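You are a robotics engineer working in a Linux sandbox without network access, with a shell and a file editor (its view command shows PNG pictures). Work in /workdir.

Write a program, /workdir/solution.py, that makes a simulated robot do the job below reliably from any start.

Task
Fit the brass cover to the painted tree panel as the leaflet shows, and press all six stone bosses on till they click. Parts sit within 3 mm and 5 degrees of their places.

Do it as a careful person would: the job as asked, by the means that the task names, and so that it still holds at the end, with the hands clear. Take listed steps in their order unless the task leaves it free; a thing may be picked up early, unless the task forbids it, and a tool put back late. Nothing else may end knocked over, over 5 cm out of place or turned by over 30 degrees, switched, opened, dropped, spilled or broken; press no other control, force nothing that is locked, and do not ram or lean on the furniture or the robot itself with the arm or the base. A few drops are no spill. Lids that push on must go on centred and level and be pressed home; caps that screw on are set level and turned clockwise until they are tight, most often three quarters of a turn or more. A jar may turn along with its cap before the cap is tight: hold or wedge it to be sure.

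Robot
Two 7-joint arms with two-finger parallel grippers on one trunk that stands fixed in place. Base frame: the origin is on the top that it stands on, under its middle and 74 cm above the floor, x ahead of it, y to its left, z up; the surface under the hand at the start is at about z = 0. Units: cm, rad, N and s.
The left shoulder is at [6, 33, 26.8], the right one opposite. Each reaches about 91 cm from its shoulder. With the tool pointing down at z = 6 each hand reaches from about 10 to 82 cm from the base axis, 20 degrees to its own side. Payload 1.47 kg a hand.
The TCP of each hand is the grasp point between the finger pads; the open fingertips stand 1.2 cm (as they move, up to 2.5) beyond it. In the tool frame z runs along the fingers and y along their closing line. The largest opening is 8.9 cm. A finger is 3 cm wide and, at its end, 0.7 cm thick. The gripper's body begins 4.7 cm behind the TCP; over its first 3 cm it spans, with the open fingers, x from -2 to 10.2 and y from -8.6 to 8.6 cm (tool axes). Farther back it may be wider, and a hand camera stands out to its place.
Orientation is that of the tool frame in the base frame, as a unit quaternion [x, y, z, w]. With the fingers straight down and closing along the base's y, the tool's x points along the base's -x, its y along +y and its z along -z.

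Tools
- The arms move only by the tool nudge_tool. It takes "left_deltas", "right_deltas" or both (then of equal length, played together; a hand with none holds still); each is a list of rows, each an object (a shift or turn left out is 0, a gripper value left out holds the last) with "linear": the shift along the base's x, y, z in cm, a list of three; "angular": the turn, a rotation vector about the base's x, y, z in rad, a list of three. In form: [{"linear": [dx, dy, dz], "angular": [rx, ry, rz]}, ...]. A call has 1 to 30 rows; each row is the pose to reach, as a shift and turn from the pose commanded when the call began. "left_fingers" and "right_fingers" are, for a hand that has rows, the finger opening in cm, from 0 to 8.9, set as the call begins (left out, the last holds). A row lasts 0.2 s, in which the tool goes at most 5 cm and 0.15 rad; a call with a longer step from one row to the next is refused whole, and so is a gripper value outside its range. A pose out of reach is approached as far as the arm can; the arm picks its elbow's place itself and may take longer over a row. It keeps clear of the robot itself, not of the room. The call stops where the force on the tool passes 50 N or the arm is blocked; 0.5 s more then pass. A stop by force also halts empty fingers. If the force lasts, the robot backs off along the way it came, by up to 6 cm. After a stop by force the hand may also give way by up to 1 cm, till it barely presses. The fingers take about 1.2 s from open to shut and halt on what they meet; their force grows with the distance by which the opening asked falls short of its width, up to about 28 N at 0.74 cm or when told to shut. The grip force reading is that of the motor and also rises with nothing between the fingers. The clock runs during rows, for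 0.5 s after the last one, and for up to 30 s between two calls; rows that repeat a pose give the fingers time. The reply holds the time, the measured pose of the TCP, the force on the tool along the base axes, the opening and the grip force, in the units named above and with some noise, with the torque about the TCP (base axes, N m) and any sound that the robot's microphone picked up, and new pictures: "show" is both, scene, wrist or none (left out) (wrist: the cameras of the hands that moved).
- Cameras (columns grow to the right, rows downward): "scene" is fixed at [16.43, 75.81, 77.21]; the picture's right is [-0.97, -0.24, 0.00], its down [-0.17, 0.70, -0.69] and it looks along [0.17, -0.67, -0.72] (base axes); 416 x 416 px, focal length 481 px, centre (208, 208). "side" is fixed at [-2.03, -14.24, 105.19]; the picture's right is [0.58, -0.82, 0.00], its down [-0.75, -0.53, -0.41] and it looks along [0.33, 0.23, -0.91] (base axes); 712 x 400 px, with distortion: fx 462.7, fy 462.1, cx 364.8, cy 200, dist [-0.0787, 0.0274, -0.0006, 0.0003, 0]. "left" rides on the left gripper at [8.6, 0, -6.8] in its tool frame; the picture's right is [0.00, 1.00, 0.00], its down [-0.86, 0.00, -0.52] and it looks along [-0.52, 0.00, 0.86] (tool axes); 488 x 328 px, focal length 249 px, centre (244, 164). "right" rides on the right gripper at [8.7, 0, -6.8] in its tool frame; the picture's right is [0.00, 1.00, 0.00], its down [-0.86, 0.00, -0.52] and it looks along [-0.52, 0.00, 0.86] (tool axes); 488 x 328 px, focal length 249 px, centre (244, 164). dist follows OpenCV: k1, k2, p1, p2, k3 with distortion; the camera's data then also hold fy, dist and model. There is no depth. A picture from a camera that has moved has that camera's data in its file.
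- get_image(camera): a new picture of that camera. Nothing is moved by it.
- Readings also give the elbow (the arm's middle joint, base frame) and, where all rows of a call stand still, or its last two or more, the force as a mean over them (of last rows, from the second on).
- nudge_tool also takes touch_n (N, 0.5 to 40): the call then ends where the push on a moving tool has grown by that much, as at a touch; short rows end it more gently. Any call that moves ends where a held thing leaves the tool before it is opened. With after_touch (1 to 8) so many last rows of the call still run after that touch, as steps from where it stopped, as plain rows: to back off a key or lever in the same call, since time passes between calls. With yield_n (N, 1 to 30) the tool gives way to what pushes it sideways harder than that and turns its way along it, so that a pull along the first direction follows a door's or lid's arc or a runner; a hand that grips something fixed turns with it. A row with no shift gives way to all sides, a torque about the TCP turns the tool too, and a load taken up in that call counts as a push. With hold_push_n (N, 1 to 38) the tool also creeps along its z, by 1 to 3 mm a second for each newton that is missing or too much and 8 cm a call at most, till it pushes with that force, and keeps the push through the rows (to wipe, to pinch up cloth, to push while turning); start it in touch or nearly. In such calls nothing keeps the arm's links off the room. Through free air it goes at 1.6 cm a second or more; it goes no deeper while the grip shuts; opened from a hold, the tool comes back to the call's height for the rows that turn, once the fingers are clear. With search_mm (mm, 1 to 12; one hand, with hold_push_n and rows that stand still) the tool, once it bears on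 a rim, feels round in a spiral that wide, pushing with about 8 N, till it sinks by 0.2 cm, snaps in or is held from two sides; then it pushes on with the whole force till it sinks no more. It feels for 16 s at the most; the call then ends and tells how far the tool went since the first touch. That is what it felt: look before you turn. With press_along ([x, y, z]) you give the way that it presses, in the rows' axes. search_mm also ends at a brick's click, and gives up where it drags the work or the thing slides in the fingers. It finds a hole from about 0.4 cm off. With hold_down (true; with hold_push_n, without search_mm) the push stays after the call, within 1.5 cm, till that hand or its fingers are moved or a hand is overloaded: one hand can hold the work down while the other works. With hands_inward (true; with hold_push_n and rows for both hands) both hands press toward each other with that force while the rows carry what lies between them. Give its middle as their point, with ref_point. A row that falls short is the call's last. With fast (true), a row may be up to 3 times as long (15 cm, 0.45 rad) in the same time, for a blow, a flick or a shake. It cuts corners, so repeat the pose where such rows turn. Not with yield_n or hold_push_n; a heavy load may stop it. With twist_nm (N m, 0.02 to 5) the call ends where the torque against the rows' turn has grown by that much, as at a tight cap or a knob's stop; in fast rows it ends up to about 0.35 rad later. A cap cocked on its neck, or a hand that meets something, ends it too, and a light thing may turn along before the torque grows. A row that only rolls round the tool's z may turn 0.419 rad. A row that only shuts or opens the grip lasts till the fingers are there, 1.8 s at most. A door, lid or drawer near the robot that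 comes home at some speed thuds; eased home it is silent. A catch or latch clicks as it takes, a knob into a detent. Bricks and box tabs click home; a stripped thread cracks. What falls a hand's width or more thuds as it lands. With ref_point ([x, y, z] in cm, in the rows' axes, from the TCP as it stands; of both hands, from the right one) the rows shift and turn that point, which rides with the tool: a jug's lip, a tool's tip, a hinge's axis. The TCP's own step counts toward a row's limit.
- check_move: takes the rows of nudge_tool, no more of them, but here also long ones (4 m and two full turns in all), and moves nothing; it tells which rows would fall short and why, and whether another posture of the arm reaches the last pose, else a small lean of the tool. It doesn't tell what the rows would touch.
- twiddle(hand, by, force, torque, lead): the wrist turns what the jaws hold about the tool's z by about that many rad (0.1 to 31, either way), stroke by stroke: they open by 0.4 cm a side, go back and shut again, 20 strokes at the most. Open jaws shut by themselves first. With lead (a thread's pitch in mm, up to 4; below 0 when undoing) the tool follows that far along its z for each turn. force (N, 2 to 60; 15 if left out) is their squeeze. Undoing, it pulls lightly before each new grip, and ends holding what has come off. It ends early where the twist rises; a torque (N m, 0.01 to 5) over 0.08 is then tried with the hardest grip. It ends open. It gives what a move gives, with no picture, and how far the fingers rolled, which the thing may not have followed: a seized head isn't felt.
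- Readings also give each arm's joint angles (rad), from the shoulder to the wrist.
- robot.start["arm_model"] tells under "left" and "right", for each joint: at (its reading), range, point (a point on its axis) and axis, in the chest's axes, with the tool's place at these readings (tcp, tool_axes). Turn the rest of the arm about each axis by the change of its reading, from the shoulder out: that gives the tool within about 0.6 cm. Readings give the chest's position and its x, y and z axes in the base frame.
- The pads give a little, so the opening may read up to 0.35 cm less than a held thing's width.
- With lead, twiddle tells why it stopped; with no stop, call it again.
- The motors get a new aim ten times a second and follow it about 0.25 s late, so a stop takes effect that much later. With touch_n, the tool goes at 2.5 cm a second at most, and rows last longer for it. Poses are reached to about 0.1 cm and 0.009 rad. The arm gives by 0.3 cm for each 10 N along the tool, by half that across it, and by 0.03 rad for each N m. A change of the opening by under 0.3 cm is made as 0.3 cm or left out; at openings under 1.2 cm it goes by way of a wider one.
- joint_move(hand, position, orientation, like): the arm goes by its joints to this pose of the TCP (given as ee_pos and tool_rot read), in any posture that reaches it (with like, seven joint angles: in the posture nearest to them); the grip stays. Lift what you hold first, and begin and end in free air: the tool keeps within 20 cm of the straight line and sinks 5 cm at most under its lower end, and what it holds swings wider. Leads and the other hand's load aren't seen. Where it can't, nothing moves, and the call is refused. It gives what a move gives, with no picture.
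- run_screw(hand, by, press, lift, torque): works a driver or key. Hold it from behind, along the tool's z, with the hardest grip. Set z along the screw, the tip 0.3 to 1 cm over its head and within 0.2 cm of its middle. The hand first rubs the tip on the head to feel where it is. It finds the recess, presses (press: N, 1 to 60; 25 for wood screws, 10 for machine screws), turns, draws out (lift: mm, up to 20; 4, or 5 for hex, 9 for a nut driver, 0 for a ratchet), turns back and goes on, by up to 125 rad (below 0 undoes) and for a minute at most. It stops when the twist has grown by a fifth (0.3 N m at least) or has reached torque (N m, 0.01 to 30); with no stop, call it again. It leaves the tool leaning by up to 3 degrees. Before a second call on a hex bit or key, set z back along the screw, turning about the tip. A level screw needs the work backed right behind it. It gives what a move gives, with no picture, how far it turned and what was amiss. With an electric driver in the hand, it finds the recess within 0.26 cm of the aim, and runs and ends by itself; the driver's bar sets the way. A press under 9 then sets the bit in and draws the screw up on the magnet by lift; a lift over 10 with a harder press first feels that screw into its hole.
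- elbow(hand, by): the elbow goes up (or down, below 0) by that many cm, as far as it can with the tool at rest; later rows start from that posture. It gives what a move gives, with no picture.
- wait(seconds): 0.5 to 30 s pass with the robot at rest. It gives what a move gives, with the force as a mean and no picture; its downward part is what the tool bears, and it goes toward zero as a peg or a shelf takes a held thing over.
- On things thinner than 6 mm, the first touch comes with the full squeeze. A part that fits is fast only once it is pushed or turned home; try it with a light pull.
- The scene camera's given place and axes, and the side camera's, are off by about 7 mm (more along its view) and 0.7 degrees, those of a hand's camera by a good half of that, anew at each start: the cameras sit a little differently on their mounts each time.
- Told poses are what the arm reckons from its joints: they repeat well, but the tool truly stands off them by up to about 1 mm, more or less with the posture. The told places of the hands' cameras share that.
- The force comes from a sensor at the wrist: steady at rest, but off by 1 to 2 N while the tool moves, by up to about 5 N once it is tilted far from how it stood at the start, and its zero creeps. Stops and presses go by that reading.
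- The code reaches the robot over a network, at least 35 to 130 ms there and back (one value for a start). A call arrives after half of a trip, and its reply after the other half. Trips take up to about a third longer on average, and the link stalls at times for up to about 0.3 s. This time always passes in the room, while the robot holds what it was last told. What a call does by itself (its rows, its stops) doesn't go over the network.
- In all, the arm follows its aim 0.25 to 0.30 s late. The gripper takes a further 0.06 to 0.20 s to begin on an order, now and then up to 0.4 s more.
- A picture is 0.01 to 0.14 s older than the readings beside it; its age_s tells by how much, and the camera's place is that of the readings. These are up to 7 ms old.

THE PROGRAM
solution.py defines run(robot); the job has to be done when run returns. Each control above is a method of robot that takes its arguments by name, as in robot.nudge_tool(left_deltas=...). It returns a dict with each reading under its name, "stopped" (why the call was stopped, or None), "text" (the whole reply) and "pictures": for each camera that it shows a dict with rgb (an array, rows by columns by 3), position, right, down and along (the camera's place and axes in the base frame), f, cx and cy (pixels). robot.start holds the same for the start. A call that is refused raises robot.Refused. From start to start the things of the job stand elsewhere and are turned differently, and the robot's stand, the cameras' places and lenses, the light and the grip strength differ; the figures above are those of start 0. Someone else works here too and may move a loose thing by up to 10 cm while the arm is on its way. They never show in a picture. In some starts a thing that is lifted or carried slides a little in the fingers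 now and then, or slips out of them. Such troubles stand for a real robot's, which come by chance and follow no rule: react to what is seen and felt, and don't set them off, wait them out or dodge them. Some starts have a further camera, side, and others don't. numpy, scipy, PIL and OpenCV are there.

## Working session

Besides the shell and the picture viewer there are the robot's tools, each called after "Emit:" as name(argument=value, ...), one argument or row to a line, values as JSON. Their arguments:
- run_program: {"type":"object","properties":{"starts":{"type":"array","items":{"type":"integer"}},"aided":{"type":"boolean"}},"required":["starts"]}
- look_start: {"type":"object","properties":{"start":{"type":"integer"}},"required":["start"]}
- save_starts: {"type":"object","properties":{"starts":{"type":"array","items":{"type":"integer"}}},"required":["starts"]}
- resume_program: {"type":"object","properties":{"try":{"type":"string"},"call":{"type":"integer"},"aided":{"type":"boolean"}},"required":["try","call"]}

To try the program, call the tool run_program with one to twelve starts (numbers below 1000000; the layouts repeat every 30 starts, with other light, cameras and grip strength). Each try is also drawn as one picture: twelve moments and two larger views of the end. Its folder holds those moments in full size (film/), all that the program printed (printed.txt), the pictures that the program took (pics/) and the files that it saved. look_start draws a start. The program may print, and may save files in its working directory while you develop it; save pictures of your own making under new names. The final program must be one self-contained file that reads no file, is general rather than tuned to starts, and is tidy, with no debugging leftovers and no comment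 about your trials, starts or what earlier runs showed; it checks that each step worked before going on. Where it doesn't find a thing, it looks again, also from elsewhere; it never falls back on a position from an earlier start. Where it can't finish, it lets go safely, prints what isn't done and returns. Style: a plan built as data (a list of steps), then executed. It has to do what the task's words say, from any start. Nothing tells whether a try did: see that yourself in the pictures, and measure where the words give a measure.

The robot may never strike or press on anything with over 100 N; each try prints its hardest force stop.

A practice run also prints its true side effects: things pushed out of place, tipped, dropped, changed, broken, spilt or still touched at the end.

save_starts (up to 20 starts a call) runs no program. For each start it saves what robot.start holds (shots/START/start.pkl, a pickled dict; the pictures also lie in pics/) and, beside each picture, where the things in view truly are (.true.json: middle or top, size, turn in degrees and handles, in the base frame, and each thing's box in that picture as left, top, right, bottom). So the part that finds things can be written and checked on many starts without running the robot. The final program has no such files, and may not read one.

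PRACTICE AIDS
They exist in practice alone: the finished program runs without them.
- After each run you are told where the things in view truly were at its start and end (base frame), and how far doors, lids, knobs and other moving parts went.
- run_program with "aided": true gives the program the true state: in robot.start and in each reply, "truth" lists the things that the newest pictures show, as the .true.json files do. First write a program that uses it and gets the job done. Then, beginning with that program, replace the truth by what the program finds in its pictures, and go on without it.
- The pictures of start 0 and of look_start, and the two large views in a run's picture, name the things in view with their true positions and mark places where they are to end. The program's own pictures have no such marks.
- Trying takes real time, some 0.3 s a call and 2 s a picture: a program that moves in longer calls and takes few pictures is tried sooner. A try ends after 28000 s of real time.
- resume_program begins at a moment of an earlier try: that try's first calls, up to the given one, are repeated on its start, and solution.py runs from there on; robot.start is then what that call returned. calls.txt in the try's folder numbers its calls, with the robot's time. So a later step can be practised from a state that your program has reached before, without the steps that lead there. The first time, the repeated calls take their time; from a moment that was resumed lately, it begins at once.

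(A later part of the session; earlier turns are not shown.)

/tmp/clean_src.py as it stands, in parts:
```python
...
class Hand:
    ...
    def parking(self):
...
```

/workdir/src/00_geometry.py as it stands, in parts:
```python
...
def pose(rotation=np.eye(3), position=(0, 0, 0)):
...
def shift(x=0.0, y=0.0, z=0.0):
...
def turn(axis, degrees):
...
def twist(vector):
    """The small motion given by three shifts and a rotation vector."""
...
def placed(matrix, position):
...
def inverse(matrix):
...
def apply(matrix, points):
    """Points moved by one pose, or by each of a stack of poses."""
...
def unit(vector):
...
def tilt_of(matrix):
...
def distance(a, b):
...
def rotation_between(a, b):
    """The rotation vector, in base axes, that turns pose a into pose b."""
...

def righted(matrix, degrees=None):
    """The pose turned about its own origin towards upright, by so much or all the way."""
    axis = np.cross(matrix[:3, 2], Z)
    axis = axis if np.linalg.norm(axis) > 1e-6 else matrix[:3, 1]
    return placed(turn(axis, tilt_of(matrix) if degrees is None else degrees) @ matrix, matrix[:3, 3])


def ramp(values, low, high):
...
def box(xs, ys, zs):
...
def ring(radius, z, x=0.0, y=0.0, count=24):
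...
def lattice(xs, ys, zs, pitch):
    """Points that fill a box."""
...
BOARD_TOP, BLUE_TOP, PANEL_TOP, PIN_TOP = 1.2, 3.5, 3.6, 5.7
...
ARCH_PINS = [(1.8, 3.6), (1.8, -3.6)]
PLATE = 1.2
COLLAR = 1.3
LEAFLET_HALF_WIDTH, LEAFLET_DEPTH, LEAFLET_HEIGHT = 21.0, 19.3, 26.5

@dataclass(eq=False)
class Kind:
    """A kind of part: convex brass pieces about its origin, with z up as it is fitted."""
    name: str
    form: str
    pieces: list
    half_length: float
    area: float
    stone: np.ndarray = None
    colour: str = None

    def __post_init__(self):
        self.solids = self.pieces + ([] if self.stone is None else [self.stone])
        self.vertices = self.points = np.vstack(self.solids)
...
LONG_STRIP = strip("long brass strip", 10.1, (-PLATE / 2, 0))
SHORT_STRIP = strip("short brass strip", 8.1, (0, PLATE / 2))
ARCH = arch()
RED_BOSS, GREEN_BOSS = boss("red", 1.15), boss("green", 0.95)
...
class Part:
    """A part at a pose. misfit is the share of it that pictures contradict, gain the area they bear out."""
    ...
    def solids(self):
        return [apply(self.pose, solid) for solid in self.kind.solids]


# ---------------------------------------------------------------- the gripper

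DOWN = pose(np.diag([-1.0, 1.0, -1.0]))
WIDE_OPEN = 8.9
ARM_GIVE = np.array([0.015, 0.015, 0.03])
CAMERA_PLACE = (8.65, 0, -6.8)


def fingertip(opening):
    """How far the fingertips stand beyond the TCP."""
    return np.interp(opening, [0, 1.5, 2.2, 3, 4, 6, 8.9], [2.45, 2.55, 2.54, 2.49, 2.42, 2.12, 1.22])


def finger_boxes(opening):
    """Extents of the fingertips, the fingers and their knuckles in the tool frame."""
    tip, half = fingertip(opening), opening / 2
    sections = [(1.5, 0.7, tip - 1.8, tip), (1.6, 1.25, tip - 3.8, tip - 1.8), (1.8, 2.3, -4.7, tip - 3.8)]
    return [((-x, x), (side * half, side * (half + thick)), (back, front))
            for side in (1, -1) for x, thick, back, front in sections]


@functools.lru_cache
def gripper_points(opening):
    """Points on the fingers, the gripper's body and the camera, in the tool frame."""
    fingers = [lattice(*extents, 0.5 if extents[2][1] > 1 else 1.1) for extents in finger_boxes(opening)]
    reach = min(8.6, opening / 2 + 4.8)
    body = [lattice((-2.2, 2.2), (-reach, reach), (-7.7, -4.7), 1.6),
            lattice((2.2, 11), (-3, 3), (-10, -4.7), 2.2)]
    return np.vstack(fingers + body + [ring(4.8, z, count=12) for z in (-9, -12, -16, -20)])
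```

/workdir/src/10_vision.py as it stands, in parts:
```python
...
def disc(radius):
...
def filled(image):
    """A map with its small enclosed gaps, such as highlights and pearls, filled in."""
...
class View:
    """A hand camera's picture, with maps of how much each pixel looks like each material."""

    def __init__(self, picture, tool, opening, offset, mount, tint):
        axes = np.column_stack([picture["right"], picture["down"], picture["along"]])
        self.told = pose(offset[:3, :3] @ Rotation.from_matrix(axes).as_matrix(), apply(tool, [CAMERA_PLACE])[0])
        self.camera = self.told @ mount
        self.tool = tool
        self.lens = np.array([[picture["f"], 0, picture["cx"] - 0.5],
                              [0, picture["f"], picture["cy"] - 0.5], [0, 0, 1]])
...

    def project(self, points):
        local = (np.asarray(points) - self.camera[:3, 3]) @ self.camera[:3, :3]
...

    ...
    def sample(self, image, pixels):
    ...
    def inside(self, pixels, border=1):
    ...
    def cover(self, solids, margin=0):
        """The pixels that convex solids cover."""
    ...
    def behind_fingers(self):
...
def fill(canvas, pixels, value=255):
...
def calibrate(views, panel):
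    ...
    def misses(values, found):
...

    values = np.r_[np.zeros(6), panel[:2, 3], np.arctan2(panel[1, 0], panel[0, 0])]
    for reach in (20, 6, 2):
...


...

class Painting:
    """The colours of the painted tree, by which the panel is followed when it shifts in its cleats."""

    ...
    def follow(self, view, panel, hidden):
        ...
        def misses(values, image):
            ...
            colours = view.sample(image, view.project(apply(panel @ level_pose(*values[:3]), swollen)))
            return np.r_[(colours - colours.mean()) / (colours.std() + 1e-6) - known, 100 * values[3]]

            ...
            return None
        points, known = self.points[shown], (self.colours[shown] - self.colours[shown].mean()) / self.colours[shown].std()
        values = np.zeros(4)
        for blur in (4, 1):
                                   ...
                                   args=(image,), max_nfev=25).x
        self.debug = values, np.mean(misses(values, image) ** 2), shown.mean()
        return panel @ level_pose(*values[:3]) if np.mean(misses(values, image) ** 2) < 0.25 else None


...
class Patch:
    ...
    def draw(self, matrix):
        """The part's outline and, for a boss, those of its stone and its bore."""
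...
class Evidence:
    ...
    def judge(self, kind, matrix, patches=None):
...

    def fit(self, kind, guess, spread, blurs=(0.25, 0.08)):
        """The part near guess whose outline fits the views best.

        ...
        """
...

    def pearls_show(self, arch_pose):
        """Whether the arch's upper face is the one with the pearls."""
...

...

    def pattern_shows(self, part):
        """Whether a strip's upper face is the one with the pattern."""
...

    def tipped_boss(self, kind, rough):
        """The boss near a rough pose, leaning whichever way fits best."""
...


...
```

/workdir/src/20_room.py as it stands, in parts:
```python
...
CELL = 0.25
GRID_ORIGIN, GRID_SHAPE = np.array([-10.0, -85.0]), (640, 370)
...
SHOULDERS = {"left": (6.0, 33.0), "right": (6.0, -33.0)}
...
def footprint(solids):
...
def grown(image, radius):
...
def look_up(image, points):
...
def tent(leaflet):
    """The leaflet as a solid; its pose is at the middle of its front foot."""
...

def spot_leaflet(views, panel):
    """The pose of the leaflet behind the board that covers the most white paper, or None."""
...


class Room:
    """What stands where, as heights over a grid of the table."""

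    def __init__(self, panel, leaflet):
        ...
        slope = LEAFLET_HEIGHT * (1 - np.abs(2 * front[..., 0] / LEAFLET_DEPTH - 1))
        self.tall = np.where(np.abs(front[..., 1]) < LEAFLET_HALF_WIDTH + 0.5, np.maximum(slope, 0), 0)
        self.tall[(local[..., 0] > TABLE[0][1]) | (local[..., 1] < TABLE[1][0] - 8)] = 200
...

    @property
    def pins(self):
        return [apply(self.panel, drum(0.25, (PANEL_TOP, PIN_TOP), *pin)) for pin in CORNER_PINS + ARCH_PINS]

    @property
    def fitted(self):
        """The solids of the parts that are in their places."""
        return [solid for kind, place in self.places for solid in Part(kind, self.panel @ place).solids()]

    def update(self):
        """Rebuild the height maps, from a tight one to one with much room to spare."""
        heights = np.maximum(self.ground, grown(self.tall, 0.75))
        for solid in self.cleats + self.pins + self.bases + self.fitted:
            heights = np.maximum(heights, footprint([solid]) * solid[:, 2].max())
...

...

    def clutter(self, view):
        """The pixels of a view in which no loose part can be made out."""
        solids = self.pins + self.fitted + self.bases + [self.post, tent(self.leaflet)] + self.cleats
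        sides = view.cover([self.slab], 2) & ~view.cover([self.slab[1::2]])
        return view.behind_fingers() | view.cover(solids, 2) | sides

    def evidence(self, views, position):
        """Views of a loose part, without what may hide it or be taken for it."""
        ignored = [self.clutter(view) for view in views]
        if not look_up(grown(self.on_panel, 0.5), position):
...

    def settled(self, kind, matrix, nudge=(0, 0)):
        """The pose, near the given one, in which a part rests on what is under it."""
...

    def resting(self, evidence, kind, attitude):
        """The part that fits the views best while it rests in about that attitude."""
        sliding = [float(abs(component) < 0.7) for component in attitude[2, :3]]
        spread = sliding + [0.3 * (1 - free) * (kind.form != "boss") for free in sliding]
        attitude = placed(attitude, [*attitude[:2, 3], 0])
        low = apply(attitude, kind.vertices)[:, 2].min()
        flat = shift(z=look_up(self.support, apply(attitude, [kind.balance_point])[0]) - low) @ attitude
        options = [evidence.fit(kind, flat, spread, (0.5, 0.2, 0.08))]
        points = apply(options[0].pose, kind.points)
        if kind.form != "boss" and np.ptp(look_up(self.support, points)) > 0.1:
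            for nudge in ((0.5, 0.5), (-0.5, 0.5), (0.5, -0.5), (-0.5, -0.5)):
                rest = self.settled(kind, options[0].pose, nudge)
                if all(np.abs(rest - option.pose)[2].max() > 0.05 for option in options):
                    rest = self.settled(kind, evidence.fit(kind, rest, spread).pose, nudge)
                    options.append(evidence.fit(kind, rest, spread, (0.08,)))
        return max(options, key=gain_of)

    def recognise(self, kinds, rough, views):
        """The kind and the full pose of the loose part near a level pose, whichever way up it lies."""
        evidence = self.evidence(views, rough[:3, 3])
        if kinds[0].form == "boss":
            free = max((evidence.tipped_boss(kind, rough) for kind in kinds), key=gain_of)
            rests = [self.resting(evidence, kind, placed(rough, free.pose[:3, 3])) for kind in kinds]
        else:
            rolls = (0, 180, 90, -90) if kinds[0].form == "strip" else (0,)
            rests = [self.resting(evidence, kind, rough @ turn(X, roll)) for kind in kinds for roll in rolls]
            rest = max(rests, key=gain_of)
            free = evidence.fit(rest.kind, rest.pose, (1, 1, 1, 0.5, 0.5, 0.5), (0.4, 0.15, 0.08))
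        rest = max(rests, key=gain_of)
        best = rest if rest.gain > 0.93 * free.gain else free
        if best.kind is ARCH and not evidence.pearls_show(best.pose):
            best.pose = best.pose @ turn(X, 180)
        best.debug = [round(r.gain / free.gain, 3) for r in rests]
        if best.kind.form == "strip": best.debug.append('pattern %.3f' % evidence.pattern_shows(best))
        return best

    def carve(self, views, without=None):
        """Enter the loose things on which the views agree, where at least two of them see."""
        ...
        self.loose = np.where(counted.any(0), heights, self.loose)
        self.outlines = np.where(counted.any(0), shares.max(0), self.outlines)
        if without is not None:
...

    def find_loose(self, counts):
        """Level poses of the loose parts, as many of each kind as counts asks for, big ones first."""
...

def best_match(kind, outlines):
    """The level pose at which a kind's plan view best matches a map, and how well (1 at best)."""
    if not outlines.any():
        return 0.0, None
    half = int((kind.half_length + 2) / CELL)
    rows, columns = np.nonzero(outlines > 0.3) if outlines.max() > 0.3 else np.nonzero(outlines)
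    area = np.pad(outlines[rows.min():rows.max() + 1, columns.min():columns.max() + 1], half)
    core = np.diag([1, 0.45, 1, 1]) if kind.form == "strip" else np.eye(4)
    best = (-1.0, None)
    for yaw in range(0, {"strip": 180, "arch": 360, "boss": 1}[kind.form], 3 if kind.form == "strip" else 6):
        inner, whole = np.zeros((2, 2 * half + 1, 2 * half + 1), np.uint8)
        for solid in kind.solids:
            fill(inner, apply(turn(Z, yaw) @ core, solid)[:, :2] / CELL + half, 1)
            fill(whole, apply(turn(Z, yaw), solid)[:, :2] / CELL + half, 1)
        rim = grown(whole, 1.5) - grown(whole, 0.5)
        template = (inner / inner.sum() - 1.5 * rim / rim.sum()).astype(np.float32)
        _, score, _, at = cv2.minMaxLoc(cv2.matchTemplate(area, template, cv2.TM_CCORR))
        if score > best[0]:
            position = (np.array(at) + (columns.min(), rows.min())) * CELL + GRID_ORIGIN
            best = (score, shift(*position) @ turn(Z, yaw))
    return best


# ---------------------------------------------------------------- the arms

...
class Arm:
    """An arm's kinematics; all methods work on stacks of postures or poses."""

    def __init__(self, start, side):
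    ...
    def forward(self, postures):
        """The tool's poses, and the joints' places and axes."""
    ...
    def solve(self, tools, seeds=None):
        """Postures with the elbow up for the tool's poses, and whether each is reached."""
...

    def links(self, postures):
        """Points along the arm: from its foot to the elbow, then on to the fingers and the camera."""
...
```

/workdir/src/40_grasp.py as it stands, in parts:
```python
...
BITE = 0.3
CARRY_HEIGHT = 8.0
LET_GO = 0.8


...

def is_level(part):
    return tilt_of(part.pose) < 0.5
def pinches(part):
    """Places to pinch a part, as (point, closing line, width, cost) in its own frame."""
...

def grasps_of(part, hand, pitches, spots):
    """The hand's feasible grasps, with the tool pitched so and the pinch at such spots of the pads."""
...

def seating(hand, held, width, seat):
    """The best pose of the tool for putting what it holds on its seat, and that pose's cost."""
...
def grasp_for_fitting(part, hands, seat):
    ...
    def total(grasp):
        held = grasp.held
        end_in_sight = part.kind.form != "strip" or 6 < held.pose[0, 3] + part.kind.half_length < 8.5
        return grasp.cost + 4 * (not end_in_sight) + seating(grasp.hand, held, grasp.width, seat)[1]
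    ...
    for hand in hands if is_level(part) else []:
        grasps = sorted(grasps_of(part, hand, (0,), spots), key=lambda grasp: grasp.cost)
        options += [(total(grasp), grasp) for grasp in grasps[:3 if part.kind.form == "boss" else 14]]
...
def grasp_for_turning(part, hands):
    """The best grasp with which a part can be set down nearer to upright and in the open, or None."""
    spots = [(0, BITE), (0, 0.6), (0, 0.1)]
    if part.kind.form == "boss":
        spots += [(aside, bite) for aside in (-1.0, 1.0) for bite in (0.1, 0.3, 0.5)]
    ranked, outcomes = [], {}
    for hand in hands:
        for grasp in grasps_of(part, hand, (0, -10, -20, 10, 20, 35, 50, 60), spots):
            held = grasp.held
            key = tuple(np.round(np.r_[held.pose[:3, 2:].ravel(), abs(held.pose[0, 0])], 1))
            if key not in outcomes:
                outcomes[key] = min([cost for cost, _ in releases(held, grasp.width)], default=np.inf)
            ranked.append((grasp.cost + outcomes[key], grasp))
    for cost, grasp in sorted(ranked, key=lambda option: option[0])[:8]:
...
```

View /workdir/v.png

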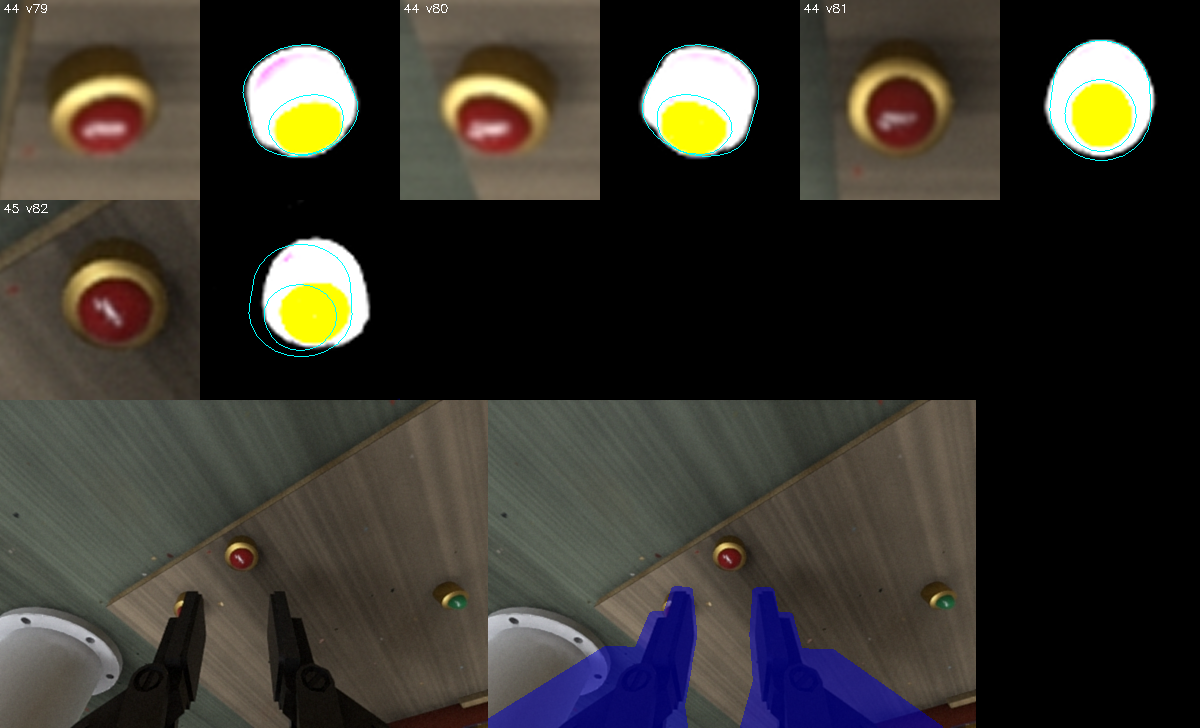

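```bash
cd /workdir && mkdir -p old && cp -r src old/src_010 && python3 - <<'E'
import re
def sub(path, old, new, count=1):
    s=open(path).read()
    assert s.count(old)>=1, (path, old[:60])
    open(path,'w').write(s.replace(old,new,count))
def between(path, a, b, new):
    s=open(path).read()
    i=s.index(a); j=len(s) if b is None else s.index(b,i)
    open(path,'w').write(s[:i]+new+s[j:])
G,V,R='src/00_geometry.py','src/10_vision.py','src/20_room.py'
between(G,'# ---------------------------------------------------------------- the gripper',None,'''# ---------------------------------------------------------------- the gripper

DOWN = pose(np.diag([-1.0, 1.0, -1.0]))
WIDE_OPEN = 8.9
CAMERA_PLACE = (8.65, 0, -6.8)


def fingertip(opening):
    """How far the fingertips stand beyond the TCP."""
    return np.interp(opening, [0, 1.5, 2.2, 3, 4, 6, 8.9], [2.45, 2.55, 2.54, 2.49, 2.42, 2.12, 1.22])


def finger_shape(opening):
    """The extents of one fingertip and its finger, and the corners of its knuckle's outer edge."""
    tip, half = fingertip(opening), opening / 2
    bend = [np.interp(opening, [0, 2.4, 4.2, 8.9], values) for values in ([5.2, 6.4, 7.1, 8.7], [-4, -4.4, -4.7, -6.7])]
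    extents = [((-1.5, 1.5), (half, half + 0.7), (tip - 1.1, tip)),
               ((-1.5, 1.5), (half, half + 1.3), (tip - 4.3, tip - 1.1))]
    return extents, np.array([(0, half + 1.6, tip - 4), (0, *bend), (0, 5.2, -10)])


def finger_solids(opening):
    """Both fingers with their knuckles, generously drawn, in the tool frame."""
    (tip, finger), edge = finger_shape(opening)
    outline = np.vstack([edge[:2] + 0.4 * Z, (0, opening / 2, edge[0, 2]), (0, 0.5, -4.7), edge[1] - 2 * Z])
    solids = [box(*tip), box(*finger), np.vstack([outline + 1.8 * X, outline - 1.8 * X])]
    return solids + [solid * (1, -1, 1) for solid in solids]


@functools.lru_cache
def gripper_points(opening):
    """Points on the fingers, the gripper's body and the camera, in the tool frame."""
    (tip, finger), edge = finger_shape(opening)
    knuckle = np.linspace(edge[:-1], edge[1:], 6).reshape(-1, 3)
    side = np.vstack([lattice(*tip, 0.55), lattice(*finger, 1.1), knuckle + 0.8 * X, knuckle - 0.8 * X])
    body = [lattice((-2.6, 3.7), (-5.2, 5.2), (-9, -4.6), 2.2), lattice((3.7, 11), (-3, 3), (-10, -4.7), 2.7),
            lattice((-5.8, -2.6), (-1.8, 1.8), (-12.2, -8), 2.2)]
    return np.vstack([side, side * (1, -1, 1)] + body + [ring(4.8, z, count=12) for z in (-12, -16, -20)])
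''')
sub(G,'''PLATE = 1.2
''','''PAINTED_AREAS = [box(xs, (-half, half), (PANEL_TOP,)) for xs, half in (((-8, -4.5), 5.7), ((-4.5, 3.5), 2.8))]
PLATE = 1.2
''')
sub(G,'''def righted(matrix, degrees=None):
    """The pose turned about its own origin towards upright, by so much or all the way."""
    axis = np.cross(matrix[:3, 2], Z)
    axis = axis if np.linalg.norm(axis) > 1e-6 else matrix[:3, 1]
    return placed(turn(axis, tilt_of(matrix) if degrees is None else degrees) @ matrix, matrix[:3, 3])
''','''def righted(matrix):
    """The pose turned upright about its own origin, by the shortest way."""
    axis = np.cross(matrix[:3, 2], Z)
    axis = axis if np.linalg.norm(axis) > 1e-6 else matrix[:3, 1]
    return placed(turn(axis, tilt_of(matrix)) @ matrix, matrix[:3, 3])


def heading_of(matrix):
    return np.degrees(np.arctan2(matrix[1, 0], matrix[0, 0]))


def levelled(matrix):
    """The level pose with the same origin and heading."""
    return placed(turn(Z, heading_of(matrix)), matrix[:3, 3])
''')

# ---- vision
between(V,'    def __init__(self, picture, tool','    def project(self','''    def __init__(self, picture, tool, opening, offset, mount, tint, painted):
        axes = np.column_stack([picture["right"], picture["down"], picture["along"]])
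        self.told = pose(offset[:3, :3] @ Rotation.from_matrix(axes).as_matrix(), apply(tool, [CAMERA_PLACE])[0])
        self.camera = self.told @ mount
        self.lens = np.array([[picture["f"], 0, picture["cx"] - 0.5],
                              [0, picture["f"], picture["cy"] - 0.5], [0, 0, 1]])
        self.fingers = [apply(tool, solid) for solid in finger_solids(opening)]
        self.rgb = cv2.GaussianBlur(picture["rgb"].astype(np.float32), (0, 0), 0.7)
        self.shape = self.rgb.shape[:2]
        red, green, blue = np.log(self.rgb + 6).transpose(2, 0, 1)
        self.warm, self.yellow = warm, yellow = red - green - tint[0], green - blue - tint[1]
        glare = ramp(self.rgb[..., 0], 200, 240)
        golden = ramp(yellow + 0.14 * ramp(self.rgb[..., 0], 140, 210), 0.32, 0.48)
        brass = golden * ramp(warm, -0.06, 0.04) * ramp(warm, 0.52, 0.42)
        brass *= np.where(self.cover(painted), ramp(yellow - warm, 0.22, 0.32) * ramp(warm, 0.04, 0.12), 1)
        self.stone = {"red": filled(ramp(warm - yellow, 0.2, 0.45) * ramp(warm, 0.3, 0.5)),
                      "green": filled(ramp(warm, -0.14, -0.32) * ramp(yellow, 0.1, 0.22))}
        stones = np.maximum(*self.stone.values())
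        self.near_stone = cv2.dilate(cv2.erode(stones, np.ones((2, 2))), disc(3))
        rim = np.maximum(golden, ramp(warm, 0.25, 0.4)) * self.near_stone
        self.part = filled(np.clip(brass + glare + stones + rim, 0, 1))
        light = self.rgb.max(2) + 6
        sunk = ramp(cv2.morphologyEx(light, cv2.MORPH_CLOSE, disc(8)) / light, 1.5, 2.1)
        self.bore = sunk * cv2.erode(self.part, disc(2)) * (1 - self.near_stone)
        self.blue = ramp(yellow, -0.1, -0.25) * ramp(warm, 0, -0.15)
        self.paper = ramp(np.hypot(warm, yellow), 0.13, 0.08)

''')
sub(V,'''        self.debug = values, np.mean(misses(values, image) ** 2), shown.mean()
''','')
sub(V,'''        points, known = self.points[shown], (self.colours[shown] - self.colours[shown].mean()) / self.colours[shown].std()
''','''        points, known = self.points[shown], standardised(self.colours[shown])
''')
sub(V,'(colours - colours.mean()) / (colours.std() + 1e-6) - known','standardised(colours) - known')
sub(V,'''class Painting:''','''def standardised(values):
    return (values - values.mean()) / (values.std() + 1e-6)


class Painting:''')
sub(V,'panel[:2, 3], np.arctan2(panel[1, 0], panel[0, 0])]','panel[:2, 3], np.radians(heading_of(panel))]')
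between(V,'    def fit(self, kind, guess, spread','    def pearls_show','''    def fit(self, kind, guess, spread, blurs=(0.25, 0.08), axes=None):
        """The part near guess whose outline fits the views best.

        spread says how far it may stray along and about each of its own axes, or those of the pose axes.
        """
        def moved(values):
            return frame @ twist(values) @ inverse(frame) @ guess

        frame = guess if axes is None else placed(axes, guess[:3, 3])
        lever = max(kind.half_length, 1.0)
        free = [k for k in range(6) if spread[k] > 0]
        prior = np.r_[1 / np.array(spread, float)[free] ** 2, 1 / 0.06 ** 2]
        values = np.zeros(6)
        for blur in blurs:
            patches = self.patches(kind, moved(values), blur)
            steps = np.diag(blur * np.array([1, 1, 1, 1 / min(lever, 2.5), 1 / lever, 1 / lever]))[free]
            for _ in range(6):
                normal, pull = np.diag(prior), -prior * np.r_[values[free], 0]
                for patch in patches:
                    drawn = patch.draw(moved(values))
                    slopes = [(patch.draw(moved(values + step)) - patch.draw(moved(values - step))) / (2 * step.sum())
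                              for step in steps]
                    swell = np.hypot(*np.gradient(drawn, axis=(1, 2))) * patch.scale / patch.step
                    columns = np.reshape(slopes + [swell], (len(free) + 1, -1))
                    normal += columns @ columns.T
                    pull += columns @ (patch.seen - drawn).ravel()
                change = np.linalg.solve(normal, pull)[:-1]
                size = np.abs(change / steps.sum(1)).max()
                values[free] += change / max(1, size / 2.5)
                if size < 0.1:
                    break
        return self.judge(kind, moved(values), patches)

    def slid(self, kind, guess, blurs=(0.25, 0.08)):
        """The part that fits the views best when it is only slid and turned on the level."""
        return self.fit(kind, guess, (1, 1, 0, 0, 0, 0.3 * (kind.form != "boss")), blurs, levelled(guess))

''')
between(V,'    def pattern_shows','    def tipped_boss','')

# ---- room
between(R,'def spot_leaflet','class Room','''def spot_leaflet(views, panel, span, pitch):
    """The pose of the leaflet, within span of a pose, at whose edges the white paper best ends, or None."""
    def edges(inset):
        half = LEAFLET_HALF_WIDTH - inset
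        ups = np.linspace(0.01, 0.35, 8)[:, None] * (LEAFLET_DEPTH / 2, 0, LEAFLET_HEIGHT)
        return np.vstack([np.linspace(-half * Y, half * Y, 29) + inset * X, ups - half * Y, ups + half * Y])

    options = np.array([panel @ shift(*spot) for spot in lattice(*span, (0, 0), pitch)])
    scores = np.zeros(len(options))
    for view in views:
        paper = np.where(view.behind_fingers(), 0, view.paper)
        inner, outer = (view.project(apply(options, edges(inset))) for inset in (pitch + 0.2, -pitch - 0.2))
        step = view.sample(paper, inner) - view.sample(paper, outer)
        scores += (step * (view.inside(inner) & view.inside(outer))).sum(1)
    best = options[scores >= 0.93 * scores.max()]
    return best.mean(0) if scores.max() > 15 else None


''')
sub(R,'def spot_leaflet(views, panel, span, pitch):','def spot_leaflet(views, near, span, pitch):')
sub(R,'options = np.array([panel @ shift(*spot)','options = np.array([near @ shift(*spot)')
sub(R,'LEAFLET_HALF_WIDTH + 0.5, np.maximum','LEAFLET_HALF_WIDTH + 0.3, np.maximum')
sub(R,'grown(self.tall, 0.75))','grown(self.tall, 0.25))')
between(R,'    @property\n    def fitted','    def update','''    @property
    def fitted(self):
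        """The parts that are in their places."""
        return [Part(kind, self.panel @ place) for kind, place in self.places]

    @property
    def painted(self):
        return [apply(self.panel, area) for area in PAINTED_AREAS]

''')
sub(R,'self.bases + self.fitted:','self.bases + solids_of(self.fitted):')
between(R,'    def clutter','    def evidence','''    def clutter(self, view):
        """The pixels of a view in which no loose part can be made out."""
        bosses = solids_of(part for part in self.fitted if part.kind.colour)
        tall = view.cover(bosses + self.bases + [self.post, tent(self.leaflet)], 2)
        brassy = view.cover(self.pins + self.cleats + solids_of(self.fitted), 2) & (view.near_stone < 0.7)
        sides = view.cover([self.slab], 2) & ~view.cover([self.slab[1::2]])
        return view.behind_fingers() | tall | brassy | sides

''')
between(R,'    def resting','    def carve','''    def resting(self, evidence, kind, attitude):
        """The part that fits the views best while it rests in about that attitude."""
        attitude = placed(attitude, [*attitude[:2, 3], 0])
        low = apply(attitude, kind.vertices)[:, 2].min()
        flat = shift(z=look_up(self.support, apply(attitude, [kind.balance_point])[0]) - low) @ attitude
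        flat = evidence.slid(kind, flat, (0.5, 0.2, 0.08))
        points = apply(flat.pose, kind.points)
        if kind.form == "boss" or np.ptp(look_up(self.support, points)) < 0.1:
            return flat
        sunk = (points[:, 2] < look_up(self.support, points) - 0.1).mean() > 0.08
        options = [] if sunk else [flat]
        for nudge in ((0.5, 0.5), (-0.5, 0.5), (0.5, -0.5), (-0.5, -0.5)):
            rest = self.settled(kind, flat.pose, nudge)
            if all(np.abs(rest - option.pose)[2].max() > 0.05 for option in options):
                rest = self.settled(kind, evidence.slid(kind, rest).pose, nudge)
                options.append(evidence.slid(kind, rest, (0.08,)))
        return max(options, key=gain_of)

    def recognise(self, kinds, rough, views):
        """The kind and the full pose of the loose part near a level pose, whichever way up it lies."""
        evidence = self.evidence(views, rough[:3, 3])
        if kinds[0].form == "boss":
            free = max((evidence.tipped_boss(kind, rough) for kind in kinds), key=gain_of)
            rest = max((self.resting(evidence, kind, placed(rough, free.pose[:3, 3])) for kind in kinds), key=gain_of)
        else:
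            rolls = (0, 180, 90, -90) if kinds[0].form == "strip" else (0,)
            rest = max((self.resting(evidence, kind, rough @ turn(X, roll)) for kind in kinds for roll in rolls),
                       key=gain_of)
            free = evidence.fit(rest.kind, rest.pose, (1, 1, 1, 0.5, 0.5, 0.5), (0.4, 0.15, 0.08))
        best = rest if rest.gain > 0.93 * free.gain else free
        if best.kind is ARCH and not evidence.pearls_show(best.pose):
            best.pose = best.pose @ turn(X, 180)
        return best

''')
sub(R,'self.outlines = np.where(counted.any(0), shares.max(0), self.outlines)','self.outlines = np.where(counted.any(0), ramp(shares.max(0), 0.4, 0.9), self.outlines)')
between(R,'    def find_loose','def best_match','''    def find_loose(self):
        """Level poses of the things on the map that have the plan view of a part, big ones first."""
        left, found = self.outlines.astype(np.float32), []
        for kinds, most in (([LONG_STRIP, SHORT_STRIP], 5), ([ARCH], 1), ([GREEN_BOSS], 8)):
            for _ in range(most):
                part = min((best_match(kind, left) for kind in kinds), key=lambda match: match.misfit)
                if part.misfit > 0.5:
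                    break
                part.pose[2, 3] = look_up(self.support, part.pose[:3, 3]) + PLATE / 2
                found.append(part)
                left = left * (grown(footprint(part.solids()), 1.0) == 0)
        return found


''')
between(R,'def best_match','# ---------------------------------------------------------------- the arms','''def best_match(kind, outlines):
    """The level part of a kind whose plan view best matches a map."""
    best = Part(kind, np.eye(4), 1.0)
    if not outlines.any():
        return best
    half = int((kind.half_length + 2.5) / CELL)
    rows, columns = np.nonzero(outlines)
    area = np.pad(outlines[rows.min():rows.max() + 1, columns.min():columns.max() + 1], half)
    core = np.diag([1, 0.45, 1, 1]) if kind.form == "strip" else np.eye(4)
    for yaw in range(0, {"strip": 180, "arch": 360, "boss": 1}[kind.form], 3 if kind.form == "strip" else 6):
        inner, whole = np.zeros((2, 2 * half + 1, 2 * half + 1), np.uint8)
        for solid in kind.solids:
            fill(inner, apply(turn(Z, yaw) @ core, solid)[:, :2] / CELL + half, 1)
            fill(whole, apply(turn(Z, yaw), solid)[:, :2] / CELL + half, 1)
        rim = grown(whole, 1.75) - grown(whole, 0.75)
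        template = (inner / inner.sum() - 1.5 * rim / rim.sum()).astype(np.float32)
        _, score, _, at = cv2.minMaxLoc(cv2.matchTemplate(area, template, cv2.TM_CCORR))
        if 1 - score < best.misfit:
            position = (np.array(at) + (columns.min(), rows.min())) * CELL + GRID_ORIGIN
            best = Part(kind, shift(*position) @ turn(Z, yaw), 1 - score)
    return best


''')
sub(G,'''        return [apply(self.pose, solid) for solid in self.kind.solids]
''','''        return [apply(self.pose, solid) for solid in self.kind.solids]


def solids_of(parts):
    return [solid for part in parts for solid in part.solids()]
''')
sub(R,'''    """An arm's kinematics; all methods work on stacks of postures or poses."""
''','''    """An arm's kinematics, worked out for stacks of postures or poses."""
    STIFFNESS = 100 * np.array([1500, 1500, 1000, 1000, 1000, 800, 800])
''')
sub(R,'''    def links(self, postures):''','''    def give(self, posture, force):
        """The shift and the turn by which the joints' springiness lets the tool yield to a force."""
        (tool,), (points,), (axes,) = self.forward(posture[None])
        slopes = np.hstack([np.cross(axes, tool[:3, 3] - points), axes])
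        return (slopes[:, :3] @ force / self.STIFFNESS) @ slopes

    def links(self, postures):''')
E
cat > src/30_hand.py <<'E'


class Setback(Exception):
    """Something went wrong that a fresh attempt may put right."""


class Link:
    """The robot, its latest readings and the sounds heard since they were last cleared."""

    def __init__(self, robot):
        self.robot, self.reading, self.sounds = robot, robot.start, []

    def call(self, control, **arguments):
        try:
            reply = getattr(self.robot, control)(**arguments)
        except self.robot.Refused as refusal:
            raise Setback(f"{control} was refused: {refusal}") from refusal
        if "time" in reply:
            self.reading = reply
        if reply.get("heard"):
            self.sounds.append(str(reply["heard"]))
        return reply


class Hand:
    """One arm with its gripper and camera. Its poses are in the frame that both hands share."""
    LEAST_GAP = 12.5

    def __init__(self, link, side):
        self.link, self.side = link, side
        self.arm = Arm(link.robot.start, side)
        self.other = self.room = self.held = None
        self.mount, self.offset, self.tint = np.eye(4), np.eye(4), np.zeros(2)
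        self.width = 0.0
        self.mishaps = []
        outward, radius = (50, 37) if side == "left" else (-22, 35)
        self.parking = shift(*SHOULDERS[side], 42) @ turn(Z, outward) @ shift(radius) @ turn(Z, 180) @ DOWN
        self.parked_posture = self.arm.solve(self.parking[None])[0][0]

    def read(self, name):
        return np.array(self.link.reading[f"{self.side}_{name}"], float)

    @property
    def tool(self):
        return self.offset @ pose(Rotation.from_quat(self.read("tool_rot")).as_matrix(), self.read("ee_pos"))

    @property
    def posture(self):
        return self.read("joint angles")

    @property
    def force(self):
        return self.read("wrist_force")

    @property
    def opening(self):
        return float(self.read("gripper_width"))

    @property
    def has_lost_hold(self):
        return self.held is not None and self.opening < self.width - 0.6

    def view(self, picture=None):
        picture = picture or self.link.call("get_image", camera=self.side)["pictures"][self.side]
        painted = self.room.painted if self.room else []
        return View(picture, self.tool, self.opening, self.offset, self.mount, self.tint, painted)

    def is_nearer_to(self, point):
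        return (point[1] > self.room.panel[1, 3]) == (self.side == "left")

    def gaps(self, postures, other_posture):
        """The arm's distance from the other arm in each posture, or 0 where its links meet the room."""
        links, others = self.arm.links(postures), self.other.arm.links(other_posture[None])[0]
        gaps = np.linalg.norm(links[:, 3:, None] - others, axis=-1).min((1, 2))
        if self.room:
            outer = links[:, 6:-3]
            gaps *= (outer[..., 2] - 5.5 > look_up(self.room.for_links, outer)).all(1)
        return gaps

    def rate(self, tools, opening):
        """A cost for standing at each pose, infinite where the arm or the gripper has no room."""
        costs = np.array([np.inf, 5, 2.5, 1, 0.3, 0])[self.room.spare(apply(tools, gripper_points(opening)))]
        free = np.isfinite(costs)
        if free.any():
            postures, reached = self.arm.solve(tools[free])
            gaps = self.gaps(postures, self.other.parked_posture)
            margins = np.minimum(postures - self.arm.limits[:, 0], self.arm.limits[:, 1] - postures)
            strain = (3 * np.maximum(0.6 - margins, 0).sum(1) + 2 * np.maximum(-postures[:, 1] - 0.8, 0)
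                      + 2 * np.maximum(0.9 - postures[:, 3], 0) + 3 * np.maximum(0.4 - np.abs(postures[:, 5]), 0)
                      + 0.15 * np.abs(postures[:, 6]) + np.maximum(self.LEAST_GAP + 5 - gaps, 0))
            costs[free] += np.where(reached & (gaps > self.LEAST_GAP), strain, np.inf)
        for mishap in self.mishaps:
            apart = np.linalg.norm(tools[:, :2, 3] - mishap[:2, 3], axis=1)
            costs += 8 / (1 + apart + 3 * np.linalg.norm(tools[:, :3, :3] - mishap[:3, :3], axis=(1, 2)))
        return costs

    def way_is_clear(self, start, end):
        """Whether the joints can go evenly from one posture to another; near its ends the way may be as tight as they."""
        postures = np.linspace(start, end, int(np.abs(end - start).max() / 0.06) + 3)
        gaps = self.gaps(postures, self.other.posture)
        if gaps.min() < min(self.LEAST_GAP, gaps[0]) - 0.3:
            return False
        if self.room is None:
            return True
        points = gripper_points(round(self.opening, 1))
        if self.held:
            points = np.vstack([points, apply(self.held.pose, self.held.kind.points)])
        points = apply(self.arm.forward(postures)[0], points)
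        spare, lowest = self.room.spare(points - 0.3 * Z), points[..., 2].min(1)
        needed = np.full(len(postures), 4)
        for k in (0, -1):
            near = np.linalg.norm(points - points[k], axis=-1).max(1) < 5
            needed[near] = np.minimum(needed[near], spare[k])
        return (spare >= needed).all() and spare[-1] > 0 and lowest.min() > min(7.5, lowest[0], lowest[-1]) - 0.5

    def route_to(self, goal):
        """The postures of the shortest clear way to a pose, direct or over one or two higher stations."""
        @functools.cache
        def is_clear(a, b):
            return reached[b] and self.way_is_clear(postures[a], postures[b])

        def length(route):
            return np.abs(np.diff(postures[route], axis=0)).max(1).sum() + 0.4 * len(route)

        offsets = box((-10, -3, 4), (-7, 0, 7), (4, 12, 26))
        ends = [self.tool, goal]
        stations = np.array(ends + [self.parking] + [shift(*offset) @ end for end in ends for offset in offsets])
        postures, reached = self.arm.solve(stations)
        postures[0] = self.posture
        if is_clear(0, 1):
            return postures[:2]
        firsts = [k for k in range(2, len(stations)) if is_clear(0, k)]
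        lasts = [k for k in range(2, len(stations)) if reached[k] and is_clear(k, 1)]
        routes = [[0, a, 1] if a == b else [0, a, b, 1] for a in firsts for b in lasts]
        for route in sorted(routes, key=length):
            if len(route) == 3 or is_clear(*route[1:3]):
                return postures[route]
        raise Setback(f"the {self.side} hand finds no clear way")

    def stages(self, start, end):
        """Postures that cut a way into stages which are short and straight enough for joint_move."""
        for count in range(1, 8):
            postures = np.linspace(start, end, 2 * count + 1)
            places = self.arm.forward(postures)[0][:, :3, 3]
            bulges = places[1::2] - (places[:-1:2] + places[2::2]) / 2
            if np.abs(end - start).max() < 2.2 * count and np.abs(bulges).max() < 10 and bulges[:, 2].min() > -3.5:
                break
        return postures[2::2]

    def travel(self, goal):
        """Go by the joints to a pose in free air."""
        self.mishaps.append(goal)
        route = self.route_to(goal)
        postures = np.vstack([self.stages(start, end) for start, end in zip(route, route[1:])])
        for told, posture in zip([*self.arm.forward(postures)[0][:-1], inverse(self.offset) @ goal], postures):
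            self.link.call("joint_move", hand=self.side, position=told[:3, 3].tolist(),
                           orientation=Rotation.from_matrix(told[:3, :3]).as_quat().tolist(), like=posture.tolist())
            if self.has_lost_hold:
                break
            if not self.arrived(self.offset @ told):
                raise Setback(f"the {self.side} hand was stopped on its way: {self.link.reading['stopped']}")
        self.mishaps.pop()
        self.feel_hold()

    def feel_hold(self):
        if self.has_lost_hold:
            raise Setback(f"the {self.held.kind.name} slipped out of the fingers")

    def slide(self, goal, pace=3.0, rests=0, opening=None, **options):
        """Go straight to a pose by so many cm a row. Tells whether the hand got there unhindered."""
        start, end = inverse(self.offset) @ self.tool, inverse(self.offset) @ goal
        move, rotation = end[:3, 3] - start[:3, 3], rotation_between(start, end)
        count = int(np.clip(np.ceil(max(np.linalg.norm(move) / pace, np.linalg.norm(rotation) / 0.1)), 1, 30 - rests))
        shares = np.minimum(np.arange(1, count + rests + 1) / count, 1)
        options[f"{self.side}_deltas"] = [{"linear": (share * move).tolist(), "angular": (share * rotation).tolist()}
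                                          for share in shares]
        if opening is not None:
            options[f"{self.side}_fingers"] = float(opening)
        self.link.call("nudge_tool", **options)
        self.feel_hold()
        return self.arrived(goal)

    def arrived(self, goal):
        there = distance(self.tool, goal) < 0.5 and np.linalg.norm(rotation_between(self.tool, goal)) < 0.04
        return there and not self.link.reading["stopped"]

    def set_fingers(self, opening):
        self.slide(self.tool, opening=opening)

    def rise(self, height, pace=1.2):
        return self.slide(shift(z=height) @ self.tool, pace)

    def let_go(self):
        self.held = None
        self.set_fingers(self.width + LET_GO)
        self.slide(self.tool @ shift(z=-2.5), pace=0.6)

    def lean(self, motion):
        """Shift and turn the hand's aim about its TCP, and wait for the force to settle."""
        self.slide(placed(twist(motion) @ self.tool, self.tool[:3, 3] + motion[:3]), pace=0.2, rests=2)
E
python3 - <<'E'
def sub(path, old, new, count=1):
    s=open(path).read()
    assert s.count(old)>=1, (path, old[:60])
    open(path,'w').write(s.replace(old,new,count))
def between(path, a, b, new):
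    s=open(path).read()
    i=s.index(a); j=len(s) if b is None else s.index(b,i)
    open(path,'w').write(s[:i]+new+s[j:])
P='/workdir/src/40_grasp.py'
sub(P,'LET_GO = 0.8\n','')
sub('/workdir/src/00_geometry.py','WIDE_OPEN = 8.9\n','WIDE_OPEN = 8.9\nLET_GO = 0.8\n')
between(P,'@dataclass(eq=False)\nclass Grasp','def is_level','''@dataclass(eq=False)
class Grasp:
    """How a hand takes a part: the tool's pose, the part in the tool frame, its width and the opening on the way in."""
    hand: Hand
    part: Part
    tool: np.ndarray
    held: Part
    width: float
    opening: float
    cost: float


''')
between(P,'def grasps_of','def seating','''def grasps_of(part, hand, leans, spots):
    """The hand's feasible grasps, with the tool at such leans (pitch, roll) and the pinch at such spots of the pads.

    Pads that come down rolled turn the part along with them as they close.
    """
    options = []
    for point, line, width, cost in pinches(part):
        line = part.pose[:3, :3] @ line
        down = unit(line * line[2] - Z)
        frame = pose(np.column_stack([np.cross(line, down), line, down]), apply(part.pose, [point])[0])
        for (pitch, roll), (aside, bite) in itertools.product(leans, spots):
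            pads = turn(Y, pitch) @ shift(-aside, 0, bite - fingertip(width))
            held = Part(part.kind, inverse(frame @ pads) @ part.pose)
            awkward = abs(pitch) / 40 + abs(roll) / 4 + abs(aside) + 4 * max(BITE - bite, 0)
            options.append((frame @ turn(X, roll) @ pads, held, cost + awkward))
    tools, gaps = np.array([tool for tool, _, _ in options]), (1.8, 1.0, 0.6)
    ratings = np.array([hand.rate(tools, width + gap) + extra for gap, extra in zip(gaps, (0, 1.5, 4))])
    ratings += 2.5 * (not hand.is_nearer_to(part.pose[:3, 3]))
    return [Grasp(hand, part, tool, held, width, width + gaps[rating.argmin()], cost + rating.min())
            for (tool, held, cost), rating in zip(options, ratings.T) if np.isfinite(rating.min())]


''')
sub(P,'grasps_of(part, hand, (0,), spots)','grasps_of(part, hand, [(0, 0)], spots)')
between(P,'    spots = [(0, BITE), (0, 0.6), (0, 0.1)]','            held = grasp.held\n            key','''    spots = [(0, BITE), (0, 0.6), (0, 0.1)]
    leans = [(pitch, 0) for pitch in (0, -10, -20, 10, 20, 35, 50, 60)]
    if part.kind.form == "boss":
        spots += [(aside, bite) for aside in (-1.0, 1.0) for bite in (0.1, 0.3, 0.5)]
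    if part.kind.form == "strip":
        spots += [(0, -0.1)]
        leans += [(pitch, roll) for pitch in (0, 20) for roll in (6, -6, 12, -12)]
    ranked, outcomes = [], {}
    for hand in hands:
        for grasp in grasps_of(part, hand, leans, spots):
''')
E
```

```text
(no output)
```

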